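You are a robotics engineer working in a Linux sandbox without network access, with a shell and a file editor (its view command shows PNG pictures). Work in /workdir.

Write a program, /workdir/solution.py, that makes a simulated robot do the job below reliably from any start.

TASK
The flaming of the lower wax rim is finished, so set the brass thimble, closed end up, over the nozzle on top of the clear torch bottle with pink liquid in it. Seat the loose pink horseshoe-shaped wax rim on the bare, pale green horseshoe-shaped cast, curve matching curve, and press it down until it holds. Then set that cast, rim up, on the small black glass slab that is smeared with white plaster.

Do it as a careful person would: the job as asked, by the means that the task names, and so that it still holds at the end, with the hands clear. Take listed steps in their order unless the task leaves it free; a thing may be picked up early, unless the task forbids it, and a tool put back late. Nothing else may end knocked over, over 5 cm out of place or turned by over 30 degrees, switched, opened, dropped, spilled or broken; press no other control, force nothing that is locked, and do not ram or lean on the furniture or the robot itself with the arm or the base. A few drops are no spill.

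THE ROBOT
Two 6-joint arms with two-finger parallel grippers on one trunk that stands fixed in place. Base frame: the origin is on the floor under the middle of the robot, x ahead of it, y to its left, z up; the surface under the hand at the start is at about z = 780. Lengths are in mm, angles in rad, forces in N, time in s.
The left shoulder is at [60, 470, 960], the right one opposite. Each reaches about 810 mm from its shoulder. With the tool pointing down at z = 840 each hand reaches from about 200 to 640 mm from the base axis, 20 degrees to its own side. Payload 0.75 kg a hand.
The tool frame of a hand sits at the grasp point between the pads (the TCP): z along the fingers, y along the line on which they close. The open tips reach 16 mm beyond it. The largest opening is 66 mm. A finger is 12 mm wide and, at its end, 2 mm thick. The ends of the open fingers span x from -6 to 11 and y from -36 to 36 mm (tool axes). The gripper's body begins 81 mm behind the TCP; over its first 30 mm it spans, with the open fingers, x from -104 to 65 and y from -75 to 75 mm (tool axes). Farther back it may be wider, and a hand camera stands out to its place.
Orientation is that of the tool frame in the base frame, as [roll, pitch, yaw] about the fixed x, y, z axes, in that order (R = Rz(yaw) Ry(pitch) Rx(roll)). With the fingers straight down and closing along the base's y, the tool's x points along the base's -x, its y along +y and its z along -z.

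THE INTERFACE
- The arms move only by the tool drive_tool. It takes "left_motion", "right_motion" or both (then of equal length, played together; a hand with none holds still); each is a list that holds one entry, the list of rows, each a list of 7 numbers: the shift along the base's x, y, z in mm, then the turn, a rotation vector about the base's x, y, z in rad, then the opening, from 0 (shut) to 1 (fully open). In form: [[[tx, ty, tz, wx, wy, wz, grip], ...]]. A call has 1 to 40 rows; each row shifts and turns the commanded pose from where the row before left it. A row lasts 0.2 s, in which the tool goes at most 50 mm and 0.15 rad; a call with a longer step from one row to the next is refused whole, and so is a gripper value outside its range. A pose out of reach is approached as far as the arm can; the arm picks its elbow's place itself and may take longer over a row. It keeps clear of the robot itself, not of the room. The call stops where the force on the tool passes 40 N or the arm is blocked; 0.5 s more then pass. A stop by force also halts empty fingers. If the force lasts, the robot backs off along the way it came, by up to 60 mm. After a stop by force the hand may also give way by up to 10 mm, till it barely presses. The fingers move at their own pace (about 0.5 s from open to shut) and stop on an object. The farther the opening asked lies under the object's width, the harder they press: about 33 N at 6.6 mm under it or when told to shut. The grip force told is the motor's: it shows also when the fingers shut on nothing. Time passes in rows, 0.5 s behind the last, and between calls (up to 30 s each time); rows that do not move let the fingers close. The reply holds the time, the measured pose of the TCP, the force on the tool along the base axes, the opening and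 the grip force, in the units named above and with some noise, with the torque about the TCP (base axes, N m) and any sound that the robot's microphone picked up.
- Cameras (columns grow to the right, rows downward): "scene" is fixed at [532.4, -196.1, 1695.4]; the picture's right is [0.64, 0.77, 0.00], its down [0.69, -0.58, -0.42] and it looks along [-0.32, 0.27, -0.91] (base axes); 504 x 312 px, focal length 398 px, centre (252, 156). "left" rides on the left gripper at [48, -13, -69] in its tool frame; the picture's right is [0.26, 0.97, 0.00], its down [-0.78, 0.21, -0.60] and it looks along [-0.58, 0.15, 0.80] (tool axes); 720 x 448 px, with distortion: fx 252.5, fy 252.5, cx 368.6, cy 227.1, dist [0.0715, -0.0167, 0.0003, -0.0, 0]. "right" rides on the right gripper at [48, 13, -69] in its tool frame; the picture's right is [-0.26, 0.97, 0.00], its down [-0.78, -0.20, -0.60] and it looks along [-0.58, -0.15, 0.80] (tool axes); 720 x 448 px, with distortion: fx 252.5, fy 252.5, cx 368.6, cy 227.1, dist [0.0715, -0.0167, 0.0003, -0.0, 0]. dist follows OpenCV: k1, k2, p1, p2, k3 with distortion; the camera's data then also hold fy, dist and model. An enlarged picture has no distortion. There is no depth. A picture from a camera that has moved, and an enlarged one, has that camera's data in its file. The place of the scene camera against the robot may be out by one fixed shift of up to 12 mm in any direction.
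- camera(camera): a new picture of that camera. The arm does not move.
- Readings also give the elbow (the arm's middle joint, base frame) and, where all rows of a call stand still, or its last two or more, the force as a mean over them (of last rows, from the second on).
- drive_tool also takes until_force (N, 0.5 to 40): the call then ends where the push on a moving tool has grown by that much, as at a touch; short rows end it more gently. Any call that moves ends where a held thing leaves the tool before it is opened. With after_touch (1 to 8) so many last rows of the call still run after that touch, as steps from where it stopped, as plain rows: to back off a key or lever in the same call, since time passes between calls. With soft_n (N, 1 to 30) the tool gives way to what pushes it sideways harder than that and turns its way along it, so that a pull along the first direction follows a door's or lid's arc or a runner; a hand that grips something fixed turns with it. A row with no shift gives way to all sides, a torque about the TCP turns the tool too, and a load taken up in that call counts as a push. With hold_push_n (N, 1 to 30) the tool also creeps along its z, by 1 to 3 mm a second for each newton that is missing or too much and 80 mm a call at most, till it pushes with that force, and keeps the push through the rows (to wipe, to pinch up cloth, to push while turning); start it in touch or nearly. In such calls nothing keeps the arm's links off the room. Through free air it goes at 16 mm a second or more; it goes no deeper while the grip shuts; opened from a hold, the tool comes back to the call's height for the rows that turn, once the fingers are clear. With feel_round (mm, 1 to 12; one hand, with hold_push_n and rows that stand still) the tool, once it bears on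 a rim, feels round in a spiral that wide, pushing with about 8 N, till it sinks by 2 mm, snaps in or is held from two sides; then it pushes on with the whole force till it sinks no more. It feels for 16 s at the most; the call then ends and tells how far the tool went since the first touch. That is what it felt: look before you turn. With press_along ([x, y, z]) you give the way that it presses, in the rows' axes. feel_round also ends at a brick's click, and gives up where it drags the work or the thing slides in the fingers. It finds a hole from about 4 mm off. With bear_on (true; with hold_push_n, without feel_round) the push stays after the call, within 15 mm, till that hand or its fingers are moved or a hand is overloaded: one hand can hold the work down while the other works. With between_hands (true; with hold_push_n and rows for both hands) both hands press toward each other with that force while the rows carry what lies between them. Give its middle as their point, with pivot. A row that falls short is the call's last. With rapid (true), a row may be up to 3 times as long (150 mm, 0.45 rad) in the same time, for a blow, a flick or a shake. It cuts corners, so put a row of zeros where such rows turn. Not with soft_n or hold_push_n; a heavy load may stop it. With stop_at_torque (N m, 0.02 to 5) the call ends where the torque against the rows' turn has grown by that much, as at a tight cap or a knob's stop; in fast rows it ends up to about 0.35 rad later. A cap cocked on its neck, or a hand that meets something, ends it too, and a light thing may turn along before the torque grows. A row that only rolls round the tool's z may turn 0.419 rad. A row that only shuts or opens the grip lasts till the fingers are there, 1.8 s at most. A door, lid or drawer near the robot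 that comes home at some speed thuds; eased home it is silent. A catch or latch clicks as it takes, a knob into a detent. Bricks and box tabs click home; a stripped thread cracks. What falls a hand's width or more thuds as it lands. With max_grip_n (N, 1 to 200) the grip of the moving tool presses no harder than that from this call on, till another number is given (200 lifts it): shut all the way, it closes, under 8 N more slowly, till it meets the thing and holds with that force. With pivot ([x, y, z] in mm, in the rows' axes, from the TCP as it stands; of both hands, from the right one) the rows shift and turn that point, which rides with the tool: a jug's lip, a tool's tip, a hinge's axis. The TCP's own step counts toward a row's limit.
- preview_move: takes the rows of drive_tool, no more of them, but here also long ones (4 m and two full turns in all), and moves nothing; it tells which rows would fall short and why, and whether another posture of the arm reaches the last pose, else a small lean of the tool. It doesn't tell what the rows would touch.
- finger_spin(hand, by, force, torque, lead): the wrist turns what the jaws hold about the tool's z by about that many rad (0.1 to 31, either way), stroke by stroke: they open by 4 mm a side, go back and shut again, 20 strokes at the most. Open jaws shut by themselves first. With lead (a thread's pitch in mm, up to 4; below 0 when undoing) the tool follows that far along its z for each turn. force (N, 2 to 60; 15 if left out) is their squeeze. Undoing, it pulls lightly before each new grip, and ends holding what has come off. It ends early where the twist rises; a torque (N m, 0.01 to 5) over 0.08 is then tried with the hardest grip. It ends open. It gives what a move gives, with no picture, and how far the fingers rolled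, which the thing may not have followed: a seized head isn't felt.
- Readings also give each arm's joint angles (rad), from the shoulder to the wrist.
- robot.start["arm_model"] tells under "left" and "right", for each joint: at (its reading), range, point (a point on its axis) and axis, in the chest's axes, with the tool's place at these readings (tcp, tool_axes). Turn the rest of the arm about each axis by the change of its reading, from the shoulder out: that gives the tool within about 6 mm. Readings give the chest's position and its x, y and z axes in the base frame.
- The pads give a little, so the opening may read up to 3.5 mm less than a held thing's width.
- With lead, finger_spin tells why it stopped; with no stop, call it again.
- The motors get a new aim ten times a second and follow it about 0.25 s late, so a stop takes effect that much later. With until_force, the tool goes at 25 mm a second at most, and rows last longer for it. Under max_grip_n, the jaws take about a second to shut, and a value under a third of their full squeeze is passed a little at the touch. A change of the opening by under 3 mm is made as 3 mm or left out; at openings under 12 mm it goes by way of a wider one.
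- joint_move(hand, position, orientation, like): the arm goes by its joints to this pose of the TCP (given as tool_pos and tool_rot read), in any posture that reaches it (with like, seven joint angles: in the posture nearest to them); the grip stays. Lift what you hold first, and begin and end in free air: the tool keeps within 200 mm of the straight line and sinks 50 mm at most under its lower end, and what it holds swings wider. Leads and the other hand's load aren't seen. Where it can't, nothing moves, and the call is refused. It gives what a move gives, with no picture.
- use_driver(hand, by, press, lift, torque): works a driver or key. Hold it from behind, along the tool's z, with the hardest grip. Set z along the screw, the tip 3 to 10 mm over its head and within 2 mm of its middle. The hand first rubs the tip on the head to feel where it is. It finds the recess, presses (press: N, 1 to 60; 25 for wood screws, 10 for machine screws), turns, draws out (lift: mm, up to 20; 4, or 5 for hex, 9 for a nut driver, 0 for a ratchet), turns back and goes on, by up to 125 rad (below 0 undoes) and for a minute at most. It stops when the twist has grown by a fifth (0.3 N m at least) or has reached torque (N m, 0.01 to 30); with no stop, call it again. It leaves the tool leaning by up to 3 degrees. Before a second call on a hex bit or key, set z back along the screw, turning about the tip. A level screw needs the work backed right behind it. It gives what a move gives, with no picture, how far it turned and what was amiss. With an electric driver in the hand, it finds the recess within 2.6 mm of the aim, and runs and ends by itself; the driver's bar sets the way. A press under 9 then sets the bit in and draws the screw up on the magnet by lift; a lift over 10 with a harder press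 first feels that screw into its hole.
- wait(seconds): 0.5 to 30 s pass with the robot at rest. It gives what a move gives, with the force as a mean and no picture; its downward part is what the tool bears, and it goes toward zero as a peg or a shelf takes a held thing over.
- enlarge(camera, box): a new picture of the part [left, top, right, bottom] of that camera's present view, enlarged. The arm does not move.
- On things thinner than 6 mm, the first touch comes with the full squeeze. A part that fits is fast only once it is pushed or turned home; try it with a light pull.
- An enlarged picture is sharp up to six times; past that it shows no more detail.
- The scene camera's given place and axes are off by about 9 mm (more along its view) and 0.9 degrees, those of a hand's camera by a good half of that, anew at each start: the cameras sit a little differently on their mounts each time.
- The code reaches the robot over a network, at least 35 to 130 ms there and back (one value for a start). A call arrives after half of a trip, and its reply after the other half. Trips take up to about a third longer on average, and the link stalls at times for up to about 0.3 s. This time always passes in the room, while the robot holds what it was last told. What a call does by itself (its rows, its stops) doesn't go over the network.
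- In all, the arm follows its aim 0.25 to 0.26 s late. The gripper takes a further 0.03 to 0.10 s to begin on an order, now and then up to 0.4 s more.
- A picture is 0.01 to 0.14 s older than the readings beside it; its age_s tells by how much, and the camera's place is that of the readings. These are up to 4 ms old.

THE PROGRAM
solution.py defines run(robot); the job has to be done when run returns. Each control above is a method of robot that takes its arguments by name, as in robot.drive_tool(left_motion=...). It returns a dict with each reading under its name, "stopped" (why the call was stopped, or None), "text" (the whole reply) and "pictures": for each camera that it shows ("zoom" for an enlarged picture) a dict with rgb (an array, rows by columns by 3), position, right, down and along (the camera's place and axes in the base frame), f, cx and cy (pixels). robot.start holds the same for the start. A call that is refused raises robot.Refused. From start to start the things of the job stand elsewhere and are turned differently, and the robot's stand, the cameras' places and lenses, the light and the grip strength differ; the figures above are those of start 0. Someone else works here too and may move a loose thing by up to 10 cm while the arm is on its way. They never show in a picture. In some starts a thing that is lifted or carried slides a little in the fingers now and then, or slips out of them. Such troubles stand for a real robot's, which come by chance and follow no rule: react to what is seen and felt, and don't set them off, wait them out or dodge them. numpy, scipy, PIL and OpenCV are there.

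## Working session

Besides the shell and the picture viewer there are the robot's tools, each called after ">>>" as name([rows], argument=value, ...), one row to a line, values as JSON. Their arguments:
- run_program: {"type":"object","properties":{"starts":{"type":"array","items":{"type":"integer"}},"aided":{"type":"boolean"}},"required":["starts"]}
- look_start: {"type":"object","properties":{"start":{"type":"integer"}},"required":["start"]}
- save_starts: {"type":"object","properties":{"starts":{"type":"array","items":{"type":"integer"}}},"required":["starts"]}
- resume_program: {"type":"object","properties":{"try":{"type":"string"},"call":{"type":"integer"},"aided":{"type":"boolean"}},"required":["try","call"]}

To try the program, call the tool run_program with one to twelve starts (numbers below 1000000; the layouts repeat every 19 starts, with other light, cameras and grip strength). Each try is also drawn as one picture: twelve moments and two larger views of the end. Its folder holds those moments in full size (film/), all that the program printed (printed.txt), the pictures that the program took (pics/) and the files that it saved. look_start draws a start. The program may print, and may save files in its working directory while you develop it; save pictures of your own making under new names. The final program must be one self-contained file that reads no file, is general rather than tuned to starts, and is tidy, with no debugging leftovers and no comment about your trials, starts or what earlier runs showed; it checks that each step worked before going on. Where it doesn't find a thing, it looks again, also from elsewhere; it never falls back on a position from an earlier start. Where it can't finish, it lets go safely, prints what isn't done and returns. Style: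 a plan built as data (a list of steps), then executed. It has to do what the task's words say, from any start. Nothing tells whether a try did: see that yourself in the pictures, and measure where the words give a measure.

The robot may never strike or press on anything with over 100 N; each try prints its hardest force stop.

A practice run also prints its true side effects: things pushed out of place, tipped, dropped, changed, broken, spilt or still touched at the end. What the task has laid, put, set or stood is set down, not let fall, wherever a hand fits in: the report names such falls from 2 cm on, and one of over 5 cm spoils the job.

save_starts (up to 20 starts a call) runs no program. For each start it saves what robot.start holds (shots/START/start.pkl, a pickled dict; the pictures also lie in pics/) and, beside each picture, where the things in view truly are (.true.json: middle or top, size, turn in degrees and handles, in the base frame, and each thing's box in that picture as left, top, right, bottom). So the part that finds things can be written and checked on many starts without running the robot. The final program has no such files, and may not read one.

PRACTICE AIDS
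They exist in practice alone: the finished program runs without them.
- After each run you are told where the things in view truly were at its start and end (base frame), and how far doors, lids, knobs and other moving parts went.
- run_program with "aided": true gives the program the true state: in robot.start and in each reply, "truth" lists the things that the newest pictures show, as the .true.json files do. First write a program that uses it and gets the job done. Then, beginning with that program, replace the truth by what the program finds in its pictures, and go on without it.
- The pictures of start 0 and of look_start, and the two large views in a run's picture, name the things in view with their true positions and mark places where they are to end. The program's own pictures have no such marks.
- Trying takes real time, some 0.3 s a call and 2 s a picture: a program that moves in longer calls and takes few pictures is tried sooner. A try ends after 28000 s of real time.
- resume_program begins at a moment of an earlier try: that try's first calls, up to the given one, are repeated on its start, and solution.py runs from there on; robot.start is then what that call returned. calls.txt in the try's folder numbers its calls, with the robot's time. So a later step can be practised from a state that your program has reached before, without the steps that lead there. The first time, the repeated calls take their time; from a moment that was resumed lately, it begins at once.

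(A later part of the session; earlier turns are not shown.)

View /workdir/dev/m.png

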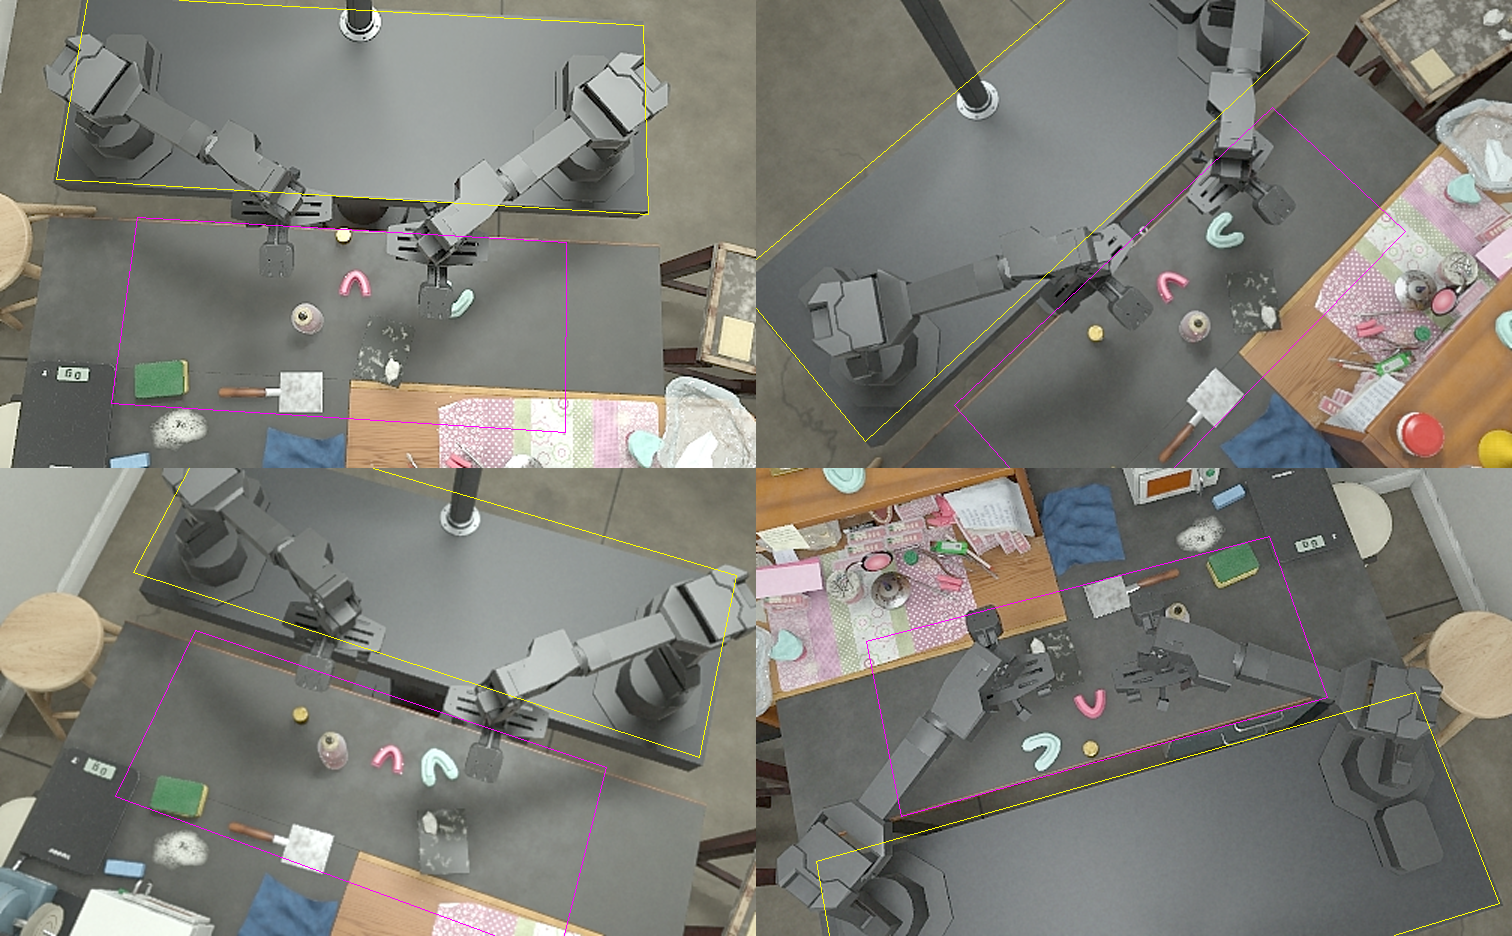

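```bash
cd /workdir && ls -la . src dev runs && cat src/a_head.py src/b_arm.py
```

```text
.:
total 48
drwxr-xr-x  9 agent agent  4096 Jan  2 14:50 .
drwxr-xr-x 22 root  root   4096 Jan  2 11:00 ..
drwxr-xr-x  2 agent agent  4096 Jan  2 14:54 __pycache__
drwxr-xr-x  2 agent agent  4096 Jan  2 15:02 dev
drwxr-xr-x  2 agent agent  4096 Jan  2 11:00 pics
drwxr-xr-x  8 agent agent  4096 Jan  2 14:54 runs
drwxr-xr-x 21 agent agent  4096 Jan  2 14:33 shots
-rw-r--r--  1 agent agent 11852 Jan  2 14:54 solution.py
drwxr-xr-x  2 agent agent  4096 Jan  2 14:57 src
drwxr-xr-x  3 agent agent  4096 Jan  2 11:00 start0

dev:
total 12972
drwxr-xr-x 2 agent agent    4096 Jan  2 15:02 .
drwxr-xr-x 9 agent agent    4096 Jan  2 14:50 ..
-rw-r--r-- 1 agent agent    5307 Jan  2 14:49 _t.py
-rw-r--r-- 1 agent agent     440 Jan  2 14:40 a1.py
-rw-r--r-- 1 agent agent     743 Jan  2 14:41 a2.py
-rw-r--r-- 1 agent agent     609 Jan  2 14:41 a3.py
-rw-r--r-- 1 agent agent     592 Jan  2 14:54 a4.py
-rw-r--r-- 1 agent agent    4680 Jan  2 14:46 ba.py
-rw-r--r-- 1 agent agent    1576 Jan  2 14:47 carve.py
-rw-r--r-- 1 agent agent    1420 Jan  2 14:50 e3.py
-rw-r--r-- 1 agent agent    1101 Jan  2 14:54 e4.py
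-rw-r--r-- 1 agent agent    3786 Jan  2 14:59 errfit.py
-rw-r--r-- 1 agent agent    2112 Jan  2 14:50 exp2_head.py
-rw-r--r-- 1 agent agent    2229 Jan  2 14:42 exp_head.py
-rw-r--r-- 1 agent agent    3819 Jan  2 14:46 fing.png
-rw-r--r-- 1 agent agent 1969479 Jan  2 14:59 fit_cast.png
-rw-r--r-- 1 agent agent 2076407 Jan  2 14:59 fit_rim.png
-rw-r--r-- 1 agent agent    3290 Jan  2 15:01 fitfinger.py
-rw-r--r-- 1 agent agent    5819 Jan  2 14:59 fitshape.py
-rw-r--r-- 1 agent agent    1326 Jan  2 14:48 grip.py
-rw-r--r-- 1 agent agent    1251 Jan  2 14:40 kin.py
-rw-r--r-- 1 agent agent     514 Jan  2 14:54 lib.py
-rw-r--r-- 1 agent agent 2047847 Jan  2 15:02 m.png
-rw-r--r-- 1 agent agent 2272449 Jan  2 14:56 m2.png
-rw-r--r-- 1 agent agent     100 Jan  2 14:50 mk.sh
-rw-r--r-- 1 agent agent     610 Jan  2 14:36 mont.py
-rw-r--r-- 1 agent agent     671 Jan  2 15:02 plate.py
-rw-r--r-- 1 agent agent   14178 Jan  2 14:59 shapes.pkl
-rw-r--r-- 1 agent agent     380 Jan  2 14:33 sheet.py
-rw-r--r-- 1 agent agent 2968719 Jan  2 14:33 sheet0.png
-rw-r--r-- 1 agent agent 1807265 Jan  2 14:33 sheet1.png
-rw-r--r-- 1 agent agent     602 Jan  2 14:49 t_kin.py
-rw-r--r-- 1 agent agent     783 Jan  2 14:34 truth.py

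runs:
total 32
drwxr-xr-x 8 agent agent 4096 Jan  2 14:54 .
drwxr-xr-x 9 agent agent 4096 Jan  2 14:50 ..
drwxr-xr-x 3 agent agent 4096 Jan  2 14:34 002_start7
drwxr-xr-x 4 agent agent 4096 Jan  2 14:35 003_start0
drwxr-xr-x 4 agent agent 4096 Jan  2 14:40 004_start0
drwxr-xr-x 4 agent agent 4096 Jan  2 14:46 005_start10
drwxr-xr-x 4 agent agent 4096 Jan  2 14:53 006_start10
drwxr-xr-x 4 agent agent 4096 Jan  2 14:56 007_start0

src:
total 28
drwxr-xr-x 2 agent agent 4096 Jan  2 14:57 .
drwxr-xr-x 9 agent agent 4096 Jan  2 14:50 ..
-rw-r--r-- 1 agent agent 1897 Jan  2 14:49 a_head.py
-rw-r--r-- 1 agent agent 2808 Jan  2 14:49 b_arm.py
-rw-r--r-- 1 agent agent 3934 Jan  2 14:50 c_hand.py
-rw-r--r-- 1 agent agent 5329 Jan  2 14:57 d_vision.py
import math
from collections import namedtuple

import cv2
import numpy as np
from scipy.spatial.transform import Rotation

UP = np.array([0.0, 0.0, 1.0])
TABLE = 780.0
FULL_OPENING = 66.0


# ------------------------------------------------------------------ geometry

def turn(vector):
    """Rotation matrix of a rotation vector."""
    return cv2.Rodrigues(np.asarray(vector, float))[0]


def turn_vector(matrix):
    return Rotation.from_matrix(matrix).as_rotvec()


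def frame(position=(0, 0, 0), rotation=np.eye(3)):
    pose = np.eye(4)
    pose[:3, :3], pose[:3, 3] = rotation, position
    return pose


def upright(x, y, z, yaw=0.0):
    return frame((x, y, z), turn(UP * yaw))


def small(vector):
    """Pose of a shift and a rotation vector."""
    return frame(vector[:3], turn(vector[3:]))


def difference(pose):
    """Shift and rotation vector of a pose."""
    return np.r_[pose[:3, 3], turn_vector(pose[:3, :3])]


def inverse(pose):
    return frame(-pose[:3, :3].T @ pose[:3, 3], pose[:3, :3].T)


def apply(pose, points):
    return np.asarray(points, float) @ pose[:3, :3].T + pose[:3, 3]


def raised(pose, height):
    return frame(UP * height) @ pose


def yaw_of(pose):
    return math.atan2(pose[1, 0] - pose[0, 1], pose[0, 0] + pose[1, 1])


def tilt_of(pose):
    return math.acos(np.clip(pose[2, 2], -1, 1))


def wrapped(angle):
    return (angle + math.pi) % (2 * math.pi) - math.pi


def unit(vector):
    return vector / np.linalg.norm(vector, axis=-1, keepdims=True)


def angle_about(axis, a, b):
    """The turn about the axis that takes a toward b."""
    return math.atan2(np.linalg.det([axis, a, b]), a @ b - (a @ axis) * (b @ axis))


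def pointing(heading, lean=0.0):
    """Tool rotation whose camera faces the heading, the fingers leaning that way from straight down."""
    return turn(UP * heading) @ turn([0, -lean, 0]) @ np.diag([-1.0, 1.0, -1.0])


# ------------------------------------------------------------------ the arms

class Kinematics:
    """One arm's six joints, the last three of which meet in the wrist."""

    JOINTS = [0, 1, 3, 4, 5, 6]

    def __init__(self, model, chest):
        self.rest = np.array(model["at"])[self.JOINTS]
        self.limits = np.array(model["range"])[self.JOINTS]
        self.points = np.array(model["point"])[self.JOINTS] + chest
        self.axes = unit(np.array(model["axis"])[self.JOINTS])
        rotation = Rotation.from_matrix(np.array(model["tool_axes"]).T).as_matrix()
        self.tool = frame(np.array(model["tcp"]) + chest, rotation)
        self.shoulder, self.elbow, self.wrist = self.points[[1, 2, 4]]
        self.links = np.linalg.norm([self.elbow - self.shoulder, self.wrist - self.elbow], axis=1)

    def chain(self, joints):
        """How each link has moved from its place in the model."""
        moved = [np.eye(4)]
        for axis, point, angle in zip(self.axes, self.points, joints - self.rest):
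            rotation = turn(axis * angle)
            moved.append(moved[-1] @ frame(point - rotation @ point, rotation))
        return moved[1:]

    def forward(self, joints):
        return self.chain(joints)[-1] @ self.tool

    def jacobian(self, joints):
        chain = self.chain(joints)
        tcp = (chain[-1] @ self.tool)[:3, 3]
        axes = np.array([link[:3, :3] @ axis for link, axis in zip(chain, self.axes)])
        points = np.array([apply(link, point) for link, point in zip(chain, self.points)])
        return np.vstack([np.cross(axes, tcp - points).T, axes.T])

    def solve(self, pose):
        """Joint angles for a tool pose with the elbow up; None beyond the arm's length."""
        motion = pose @ inverse(self.tool)
        reach, first = apply(motion, self.wrist) - self.shoulder, self.wrist - self.shoulder
        upper, fore = self.links
        bend = [(v @ v - upper ** 2 - fore ** 2) / (2 * upper * fore) for v in (reach, first)]
        if abs(bend[0]) >= 1:
            return None
        a = self.axes
        q = np.zeros(6)
        q[0] = angle_about(a[0], first, reach)
        q[2] = math.acos(bend[0]) - math.acos(bend[1])
        bent = self.elbow - self.shoulder + turn(a[2] * q[2]) @ (self.wrist - self.elbow)
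        q[1] = angle_about(a[1], bent, turn(-a[0] * q[0]) @ reach)
        rest = (turn(a[0] * q[0]) @ turn(a[1] * q[1]) @ turn(a[2] * q[2])).T @ motion[:3, :3]
        along = rest @ a[5]
        offset = angle_about(a[4], a[3], a[5])
        q[4] = math.copysign(math.acos(np.clip(a[3] @ along, -1, 1)), offset) - offset
        q[3] = angle_about(a[3], turn(a[4] * q[4]) @ a[5], along)
        q[5] = angle_about(a[5], a[4], (turn(a[3] * q[3]) @ turn(a[4] * q[4])).T @ rest @ a[4])
        return wrapped(q + self.rest)
```

```bash
cd /workdir && cat src/c_hand.py src/d_vision.py
```

```text
class Hand:
    """Drives one arm by its readings, making up for the dead band that friction gives each joint."""

    DEAD_BAND = np.array([0.0035, 0.017, 0.010, 0.002, 0.005, 0.0035])
    MAX_SHIFT, MAX_TURN, MAX_ROWS = 45.0, 0.14, 40

    def __init__(self, robot, side):
        self.robot, self.side = robot, side
        self.kinematics = Kinematics(robot.start["arm_model"][side], np.array(robot.start["chest position"]))
        self.read(robot.start)
        self.aim = self.pose
        self.grip = 1.0
        self.band = self.DEAD_BAND.copy()
        self.bias = np.zeros(6)
        self.sense = np.zeros(6)

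    def read(self, reply):
        self.reply = reply
        rotation = Rotation.from_euler("xyz", reply[self.side + "_tool_rot"]).as_matrix()
        self.pose = frame(reply[self.side + "_tool_pos"], rotation)
        self.width = reply[self.side + "_grip_width"]
        told = np.array(reply[self.side + "_joint angles"])[Kinematics.JOINTS]
        solved = self.kinematics.solve(self.pose)
        self.joints = solved if solved is not None and np.abs(solved - told).max() < 0.006 else told

    def send(self, aims, **options):
        """Plays the commanded poses, one to a row; tells whether the arm went through them all."""
        rows, last = [], self.aim
        for aim in aims:
            shift, spin = aim[:3, 3] - last[:3, 3], turn_vector(aim[:3, :3] @ last[:3, :3].T)
            count = int(max(np.linalg.norm(shift) / self.MAX_SHIFT, np.linalg.norm(spin) / self.MAX_TURN)) + 1
            rows += [[float(v) for v in np.r_[shift / count, spin / count, self.grip]]] * count
            last = aim
        for first in range(0, len(rows), self.MAX_ROWS):
            motion = {self.side + "_motion": [rows[first:first + self.MAX_ROWS]]}
            self.read(self.robot.drive_tool(**motion, **options))
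            if self.reply["stopped"] or "out of reach" in self.reply["text"]:
                self.aim, self.bias, self.sense = self.pose, np.zeros(6), np.zeros(6)
                return False
        self.aim = last
        return True

    def follow(self, path, **options):
        """Takes the joints through a path of joint angles."""
        start, before, sense, aims = self.joints, self.sense, self.sense, []
        for last, joints in zip([start] + path, path):
            sense = np.where(np.abs(joints - last) > 0.0008, np.sign(joints - last), sense)
            aims.append(self.kinematics.forward(joints - self.bias + sense * self.band))
        if not self.send(aims, **options):
            return False
        miss = self.joints - path[-1]
        if np.abs(self.joints - start).max() < 0.2:
            crossed = (sense * before < 0) & (sense * (self.joints - start) > 0.003)
            change = np.where(crossed, -0.35 * sense * miss, 0.0)
            band = np.clip(self.band + change, 0.5 * self.DEAD_BAND, 2 * self.DEAD_BAND)
            miss, self.band = miss + sense * (band - self.band), band
        self.bias, self.sense = self.bias + miss, sense
        return True

    def line(self, goal, stride):
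        """Joint angles along the straight way to a pose."""
        shift = goal[:3, 3] - self.pose[:3, 3]
        spin = turn_vector(goal[:3, :3] @ self.pose[:3, :3].T)
        count = int(max(np.linalg.norm(shift) / stride, np.linalg.norm(spin) / 0.1)) + 1
        return [self.kinematics.solve(frame(self.pose[:3, 3] + shift * k / count, turn(spin * k / count) @ self.pose[:3, :3]))
                for k in range(1, count + 1)]

    def swing(self, start, goal, stride=30.0):
        """Joint angles between two postures, easing in and out."""
        length = np.linalg.norm(self.kinematics.forward(goal)[:3, 3] - self.kinematics.forward(start)[:3, 3])
        count = int(1.4 * max(length / stride, np.abs(goal - start).max() / 0.13)) + 2
        return [start + (goal - start) * (1 - math.cos(math.pi * k / count)) / 2 for k in range(1, count + 1)]


# ------------------------------------------------------------------ pictures and outlines

class Picture:
    """An undistorted picture and the place of its camera as the robot tells it."""

    def __init__(self, data):
        self.rgb = cv2.GaussianBlur(data["rgb"].astype(np.float32), (0, 0), 1.0)
        self.size = np.array(self.rgb.shape[1::-1])
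        self.focal, self.centre = data["f"], np.array([data["cx"], data["cy"]]) - 0.5
        axes = Rotation.from_matrix(np.column_stack([data["right"], data["down"], data["along"]]))
        self.pose = frame(data["position"], axes.as_matrix())

    def project(self, points):
        """Pixels of points given in the camera's frame."""
        return points[..., :2] / np.maximum(points[..., 2:], 1.0) * self.focal + self.centre

    def on_level(self, camera, pixels, height):
        """Where the rays through these pixels meet a level plane."""
        pixels = np.atleast_2d(pixels)
        rays = np.column_stack([(pixels - self.centre) / self.focal, np.ones(len(pixels))]) @ camera[:3, :3].T
        return camera[:3, 3] + rays * (height - camera[2, 3]) / np.minimum(rays[:, 2:], -0.02)


def sample(image, pixels):
    pixels = pixels.astype(np.float32)
    return cv2.remap(image, pixels[..., 0], pixels[..., 1], cv2.INTER_LINEAR, borderMode=cv2.BORDER_REPLICATE)


class Solid:
    """A surface made of closed tubes, each given as rings of points."""

    def __init__(self, *tubes):
        points, faces = [], []
        for rings in tubes:
            count, around, _ = rings.shape
            index = np.arange(count * around).reshape(count, around) + len(points)
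            points += [*rings.reshape(-1, 3), rings[0].mean(0), rings[-1].mean(0)]
            index = np.vstack([np.full(around, len(points) - 2), index, np.full(around, len(points) - 1)])
            beside = np.roll(index, -1, axis=1)
            tube = np.vstack([np.stack([index[1:-1], beside[1:-1], beside[2:]], -1).reshape(-1, 3),
                              np.stack([index[:-2], beside[1:-1], index[1:-1]], -1).reshape(-1, 3)])
            inside_out = np.linalg.det(np.array(points)[tube]).sum() < 0
            faces += list(tube[:, ::-1] if inside_out else tube)
        self.points, self.faces = np.array(points), np.array(faces)
        self.edges = np.stack([self.faces, np.roll(self.faces, -1, axis=1)], -1).reshape(-1, 2)
        number = {tuple(edge): k for k, edge in enumerate(self.edges)}
        self.neighbours = np.array([number[b, a] for a, b in self.edges]) // 3

    def cover(self, picture, pose, mask=None):
        """Marks the pixels that it covers; the pose is in the camera's frame."""
        mask = np.zeros(picture.size[::-1], np.uint8) if mask is None else mask
        points = apply(pose, self.points)
        facing = self.faces[(np.linalg.det(points[self.faces]) < 0) & (points[self.faces, 2].min(1) > 5)]
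        for corners in np.round(picture.project(points)[facing] * 8).astype(np.int32):
            cv2.fillConvexPoly(mask, corners, 1, shift=3)
        return mask

    def outline(self, picture, pose, hidden=None, spacing=1.5):
        """Points of the solid on its visible outline, and the outline's outward normals in the picture."""
        points = apply(pose, self.points)
        front = np.linalg.det(points[self.faces]) < 0
        edges = self.edges[np.repeat(front, 3) & ~front[self.neighbours]]
        edges = edges[points[edges, 2].min(1) > 10]
        counts = np.ceil(np.linalg.norm(points[edges[:, 1]] - points[edges[:, 0]], axis=1) / spacing).astype(int)
        share = ((np.arange(counts.sum()) - np.repeat(counts.cumsum() - counts, counts) + 0.5) / np.repeat(counts, counts))[:, None]
        edges = np.repeat(edges, counts, axis=0)
        found = self.points[edges[:, 0]] * (1 - share) + self.points[edges[:, 1]] * share
        ends = picture.project(points[edges])
        normals = unit((ends[:, 1] - ends[:, 0])[:, ::-1] * [-1, 1] + 1e-9)
        pixels = picture.project(apply(pose, found))
        outside = np.round(pixels + 2.5 * normals).astype(int)
        seen = ((pixels > 4) & (pixels < picture.size - 5)).all(1)
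        covered = self.cover(picture, pose, None if hidden is None else hidden.copy())
        seen[seen] = covered[outside[seen, 1], outside[seen, 0]] == 0
        self.last = (edges[seen], share[seen])
        return found[seen], normals[seen]


def find_edges(tone, pixels, normals, reach):
    """How far along each normal the tone falls most steeply, and by how much it falls there."""
    steps = np.arange(-reach - 3, reach + 4)
    profile = sample(tone, pixels[:, None] + normals[:, None] * steps[:, None])
    fall = profile[:, :-4] + profile[:, 1:-3] - profile[:, 3:-1] - profile[:, 4:]
    best = 1 + (fall * (1 - 0.4 * (steps[2:-2] / reach) ** 2))[:, 1:-1].argmax(1)
    before, peak, after = (fall[np.arange(len(fall)), best + k] for k in (-1, 0, 1))
    bend = np.minimum(before - 2 * peak + after, -1e-9)
    return steps[2:-2][best] + np.clip(0.5 * (before - after) / bend, -1, 1), peak / 2


def lathe(profile, sides=40):
    """Rings of a turned shape from its (radius, height) pairs."""
    angles = np.linspace(0, 2 * math.pi, sides, endpoint=False)
    return np.array([np.column_stack([r * np.cos(angles), r * np.sin(angles), np.full(sides, z)]) for r, z in profile])
```

```bash
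cd /workdir && cat dev/lib.py dev/exp2_head.py dev/mk.sh dev/truth.py dev/mont.py dev/fitshape.py
```

```text
import glob,pickle,sys,time,json
exec(''.join(open(f).read() for f in sorted(glob.glob('/workdir/src/[a-y]*.py'))))
np.set_printoptions(precision=2,suppress=True,linewidth=220)
def load(run):
    L=pickle.load(open(glob.glob(f'/workdir/runs/{run}*/log.pkl')[0],'rb'))
    for e in L:
        for p in e['rep']['pictures'].values():
            if p['rgb'].ndim<3: p['rgb']=cv2.imdecode(p['rgb'],1)
    return L
def rpose(s,h): return frame(s[h+'_tool_pos'],Rotation.from_euler('xyz',s[h+'_tool_rot']).as_matrix())


import pickle
D=math.radians
class Rec:
    "records all calls"
    def __init__(s,r): s.r=r; s.start=r.start; s.Refused=r.Refused; s.log=[dict(f='start',rep=r.start,tag='',k={})]; s.tag=''
    def __getattr__(s,n):
        def f(**k):
            rep=getattr(s.r,n)(**k); s.log.append(dict(f=n,k=k,rep=rep,tag=s.tag)); return rep
        return f
    def save(s):
        out=[]
        for e in s.log:
            rep=dict(e['rep']); rep['pictures']={c:{**p,'rgb':cv2.imencode('.png',p['rgb'])[1]} for c,p in rep['pictures'].items()}
            out.append({**e,'rep':rep})
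        pickle.dump(out,open('log.pkl','wb'))
def proj0(pic,P):
    d=np.atleast_2d(P)-pic['position']; z=d@pic['along']
    x=d@pic['right']/z; y=d@pic['down']/z
    if 'dist' in pic:
        r2=x*x+y*y; k=1+pic['dist'][0]*r2+pic['dist'][1]*r2*r2; x=x*k;y=y*k
    return np.c_[pic['f']*x+pic['cx'],pic['f']*y+pic['cy']]
def boxat(pic,P,r):
    u=proj0(pic,P)[0]; z=(np.array(P)-pic['position'])@pic['along']; d=np.linalg.norm(np.array(P)-pic['position'])
    s=pic['f']*r*d/z/z; H,W=pic['rgb'].shape[:2]
    return [int(v) for v in [max(0,u[0]-s),max(0,u[1]-s),min(W,u[0]+s),min(H,u[1]+s)]]
def feasible(hand,T):
    q=hand.kinematics.solve(T)
    if q is None or q[2]<0.55 or q[4]<0.25 or (q<hand.kinematics.limits[:,0]+.1).any() or (q>hand.kinematics.limits[:,1]-.1).any(): return None
    return q
def goq(hand,q):
    ok=hand.follow(hand.swing(hand.joints,q))
    if not ok: print('STOP',hand.reply['stopped'],[l for l in hand.reply['text'].split('\n') if 'reach' in l])
def orbit(rb,hand,C,views,r,tag,zmin,full=True):
    az=math.atan2(*(C-hand.kinematics.shoulder)[1::-1]); sg=1 if hand.side=='left' else -1
    for yaw,lean,dist in views:
        R=pointing(az+D(yaw),D(lean))
        cam=np.array([48,-13*sg,-69.]); look=unit(np.array([-.36,.11*sg,.92]))
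        p=C-R@look*dist-R@cam; p[2]=max(p[2],zmin)
        q=feasible(hand,frame(p,R))
        if q is None: continue
        rb.tag=tag; goq(hand,q)
        pic=rb.camera(camera=hand.side)['pictures'][hand.side]
        rb.enlarge(camera=hand.side,box=boxat(pic,C,r))
cd /workdir; cat src/[a-y]*.py dev/exp2_head.py $1 > solution.py; python3 -m py_compile solution.py
import json,pickle
def truth(i):
    T={}
    for c in ['scene','left','right']:
        for t in json.load(open(f'/workdir/shots/{i}/pics/000_{c}.true.json'))['things']:
            T.setdefault(t['name'],t)
    return T
if __name__=='__main__':
    others={}
    for i in range(19):
        T=truth(i)
        d=pickle.load(open(f'/workdir/shots/{i}/start.pkl','rb'))
        s=f'{i:2d} '
        for n in ['tall snuffing thimble','alcohol torch','lower wax rim','lower jaw cast','mixing slab','plaster lump']:
            t=T.get(n)
            s+= f"| {n.split()[-1]} {int(t['centre'][0])},{int(t['centre'][1])},{int(t['centre'][2])} y{int(t['yaw'])} " if t else '| none'
        print(s)
        for n in T: others.setdefault(n,(i,T[n]))
    for n,v in others.items(): print(v)
import cv2, numpy as np, sys
# usage: mont.py out cols width files...
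out,cols,w=sys.argv[1],int(sys.argv[2]),int(sys.argv[3])
ims=[]
for f in sys.argv[4:]:
    m=cv2.imread(f); s=w/m.shape[1]
    m=cv2.resize(m,(w,int(m.shape[0]*s)),interpolation=cv2.INTER_AREA if s<1 else cv2.INTER_CUBIC)
    cv2.putText(m,'/'.join(f.split('/')[-3::2])[-34:],(3,14),0,0.45,(0,255,255),1); ims.append(m)
h=max(m.shape[0] for m in ims)
ims=[np.pad(m,((0,h-m.shape[0]),(0,0),(0,0))) for m in ims]
while len(ims)%cols: ims.append(ims[0]*0)
cv2.imwrite(out,np.vstack([np.hstack(ims[r:r+cols]) for r in range(0,len(ims),cols)]))
from lib import *
from scipy.optimize import least_squares
def sweep(arch, stations, profile):
    "arch: a1,a3,b0,b2,b4 ; stations rows: s, width scale, z scale, z shift ; profile rows: outward, z"
    a1,a3,b0,b2,b4=arch; s=stations[:,0]
    mid=np.column_stack([a1*s+a3*s**3,b0+b2*s**2+b4*s**4,0*s])
    out=unit(np.column_stack([2*b2*s+4*b4*s**3,-(a1+3*a3*s**2),0*s]))
    return mid[:,None]+out[:,None]*(stations[:,1,None]*profile[:,0])[...,None]+UP*(stations[:,2,None]*profile[:,1]+stations[:,3,None])[...,None]
def st(end,n,kw=0,kz=0,dz=0):
    s=np.linspace(-end,end,n); return np.column_stack([s,1+kw*s*s,1+kz*s*s,dz*s*s])
def rim_tubes(p):
    arch=p[:5]; end=p[5]
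    block=sweep(arch,st(end,21,p[6],p[7]),p[11:27].reshape(-1,2))
    saddle=sweep(arch,st(1,21,p[8],p[9],p[10]),p[27:43].reshape(-1,2))
    return block,saddle
rim0=np.r_[30,-5,-18,36,6,.96,0,0,0,0,0, np.ravel([(6.8,4),(5,14),(5,19),(3.5,21),(-3.5,21),(-5,19),(-5,14),(-6,5)]),np.ravel([(7.6,0),(6,4.5),(2.5,7.5),(-2.5,7.5),(-6,4.5),(-7.6,0),(-3,5),(3,5)])]
rimsig=np.r_[5,5,5,5,5,.05,.1,.1,.1,.1,1,[.7]*32]
def cast_tubes(p):
    arch=p[:5]
    s=np.r_[-p[5],-p[6],np.linspace(-1,1,21),p[6],p[5]]
    S=np.column_stack([s,1+p[7]*s*s,1+p[8]*s*s,0*s]); S[[0,-1],1:]=p[9:12]; S[[1,-2],1:]=p[12:15]
    prof=p[17:37].reshape(-1,2)
    base=sweep(arch,S,prof)
    b=p[49:].reshape(-1,2); mid=sweep(arch,S,prof*[0,1]); k=np.where(prof[:,0]>0,b[:,:1],b[:,1:])
    base=mid+(base-mid)*(1+k/12)[...,None]
    ridge=sweep(arch,st(p[15],21,0,p[16]),p[37:49].reshape(-1,2))
    return base,ridge
cast0=np.r_[30,-5,-21,36,6,1.13,1.06,0,0,.5,.5,3,1,1,0,.97,0,np.ravel([(8,0),(10.5,3),(11,8),(9.5,12),(5,15),(-5,15),(-9.5,12),(-11,8),(-10.5,3),(-8,0)]),np.ravel([(6,15),(4.5,18.5),(2,21),(-2,21),(-4.5,18.5),(-6,15)]),np.zeros(50)]
castsig=np.r_[5,5,5,5,5,.1,.05,.2,.2,.2,.2,2,.2,.2,2,.05,.1,[1]*32,[.7]*50]
def tone(name,rgb):
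    if name=='rim': return rgb[...,0]-rgb[...,1]+0.5*rgb[...,0]
    if name=='cast': return 100*np.log(rgb[...,1]+10)+300*(np.log(rgb[...,1]+10)-np.log(rgb[...,0]+10))
def fingermask(pic):
    m=(pic.rgb.max(2)<48).astype('u1'); m=cv2.morphologyEx(m,cv2.MORPH_OPEN,np.ones((9,9)))
    n,l,s,_=cv2.connectedComponentsWithStats(m); k=np.zeros_like(m)
    for i in range(1,n):
        if s[i,0]==0 or s[i,0]+s[i,2]==m.shape[1] or s[i,1]+s[i,3]==m.shape[0]: k[l==i]=1
    return cv2.dilate(k,np.ones((15,15)))
def fit(name,pics,obj,tubes,p0,sig,bbox,extra=None,iters=(30,20,12,8,6,6,5,5,5),free_from=3):
    p=p0.copy(); poses=[inverse(c.pose)@o for c,o in zip(pics,obj)]; prior=[T.copy() for T in poses]
    tones=[tone(name,c.rgb) for c in pics]; hid=[fingermask(c) for c in pics]
    verts=lambda p: np.vstack([np.vstack([t.reshape(-1,3),t[0].mean(0),t[-1].mean(0)]) for t in tubes(p)])
    for it,reach in enumerate(iters):
        S=Solid(*tubes(p)); V=verts(p); dV=np.array([(verts(p+1e-4*e)-V)/1e-4 for e in np.eye(len(p))])
        N=len(p)+6*len(pics); H=np.zeros((N,N)); g=np.zeros(N); stats=[]
        for k,(c,T) in enumerate(zip(pics,poses)):
            X,n=S.outline(c,T,hid[k],1.0); e,sh=S.last
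            P=apply(T,X); u=c.project(P); off,stren=find_edges(tones[k],u,n,reach)
            scale=P[:,2]/c.focal; r=off*scale
            G=np.column_stack([n,-(n*P[:,:2]).sum(1)/P[:,2]])@T[:3,:3]
            Jp=np.einsum('pnk,nk->np',dV[:,e[:,0]]*(1-sh)+dV[:,e[:,1]]*sh,G)*(it>=free_from)
            J=np.column_stack([Jp,G,np.cross(X,G)])
            w=(stren>15)/(1+(r/max(0.4,reach*0.05))**2)/0.5**2/4
            idx=np.r_[:len(p),len(p)+6*k+np.arange(6)]
            H[np.ix_(idx,idx)]+=J.T@(J*w[:,None]); g[idx]+=J.T@(w*r)
            d=difference(inverse(T)@prior[k]); W=1/np.r_[[6.]*3,[.025]*3]**2
            H[idx[-6:],idx[-6:]]+=W; g[idx[-6:]]+=W*d
            stats.append(np.sqrt(np.mean(np.minimum(r,1.5)[stren>15].clip(-1.5)**2)))
        i=np.arange(len(p)); H[i,i]+=1/sig**2; g[i]+=(p0-p)/sig**2
        for ax,lo,hi in bbox:
            a,b=V[:,ax].argmin(),V[:,ax].argmax()
            for v,t in ((a,lo),(b,hi)):
                j=dV[:,v,ax]; H[:len(p),:len(p)]+=np.outer(j,j)/.15**2; g[:len(p)]+=j*(t-V[v,ax])/.15**2
        d=np.linalg.solve(H,g); p+=d[:len(p)]*(it>=free_from)
        poses=[T@small(d[len(p)+6*k:len(p)+6*k+6]) for k,T in enumerate(poses)]
    print(name,np.array(stats)); print(p.round(2).tolist()); print(V.min(0),V.max(0))
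    S=Solid(*tubes(p)); out=[]
    for k,(c,T) in enumerate(zip(pics,poses)):
        im=c.rgb[...,::-1].astype('u1').copy(); X,n=S.outline(c,T,hid[k],1.0); u=c.project(apply(T,X))
        for a in u: cv2.circle(im,tuple((a*8).astype(int)),10,(255,0,0),-1,cv2.LINE_AA,3)
        m=u.mean(0).astype(int); out.append(cv2.resize(cv2.getRectSubPix(im,(400,400),(float(m[0]),float(m[1]))),(300,300),interpolation=cv2.INTER_AREA))
    while len(out)%6: out.append(out[0]*0)
    cv2.imwrite(f'/workdir/dev/fit_{name}.png',np.vstack([np.hstack(out[r:r+6]) for r in range(0,len(out),6)]))
    return p,poses
if __name__=='__main__':
    A=pickle.load(open('/workdir/runs/005_start10/log.pkl','rb')); B=load('006')
    za=lambda t:[Picture(e['rep']['pictures']['zoom']) for e in A if e['kind']=='pic' and e['tag']==t and e['box'] is not None]
    zb=lambda t:[Picture(e['rep']['pictures']['zoom']) for e in B if e['f']=='enlarge' and e['tag']==t]
    pics=za('rim')+zb('rim')
    r=fit('rim',pics,[upright(344,20,780,-math.pi/2)]*len(pics),rim_tubes,rim0,rimsig,[(0,-32.5,32.5),(1,-25.5,25.5),(2,0,21)],iters=(40,30,20,12,8,6,6,5,5,5,5,5))
    pics2=za('cast')
    c=fit('cast',pics2,[upright(318,251,780,math.radians(-17))]*len(pics2),cast_tubes,cast0,castsig,[(2,0,21),(0,-35.8,35.8)],iters=(40,30,20,12,8,6,6,5,5,5,5,5))
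    pickle.dump(dict(rim=r,cast=c,rimpics=[p.pose for p in pics],castpics=[p.pose for p in pics2]),open('/workdir/dev/shapes.pkl','wb'))
```

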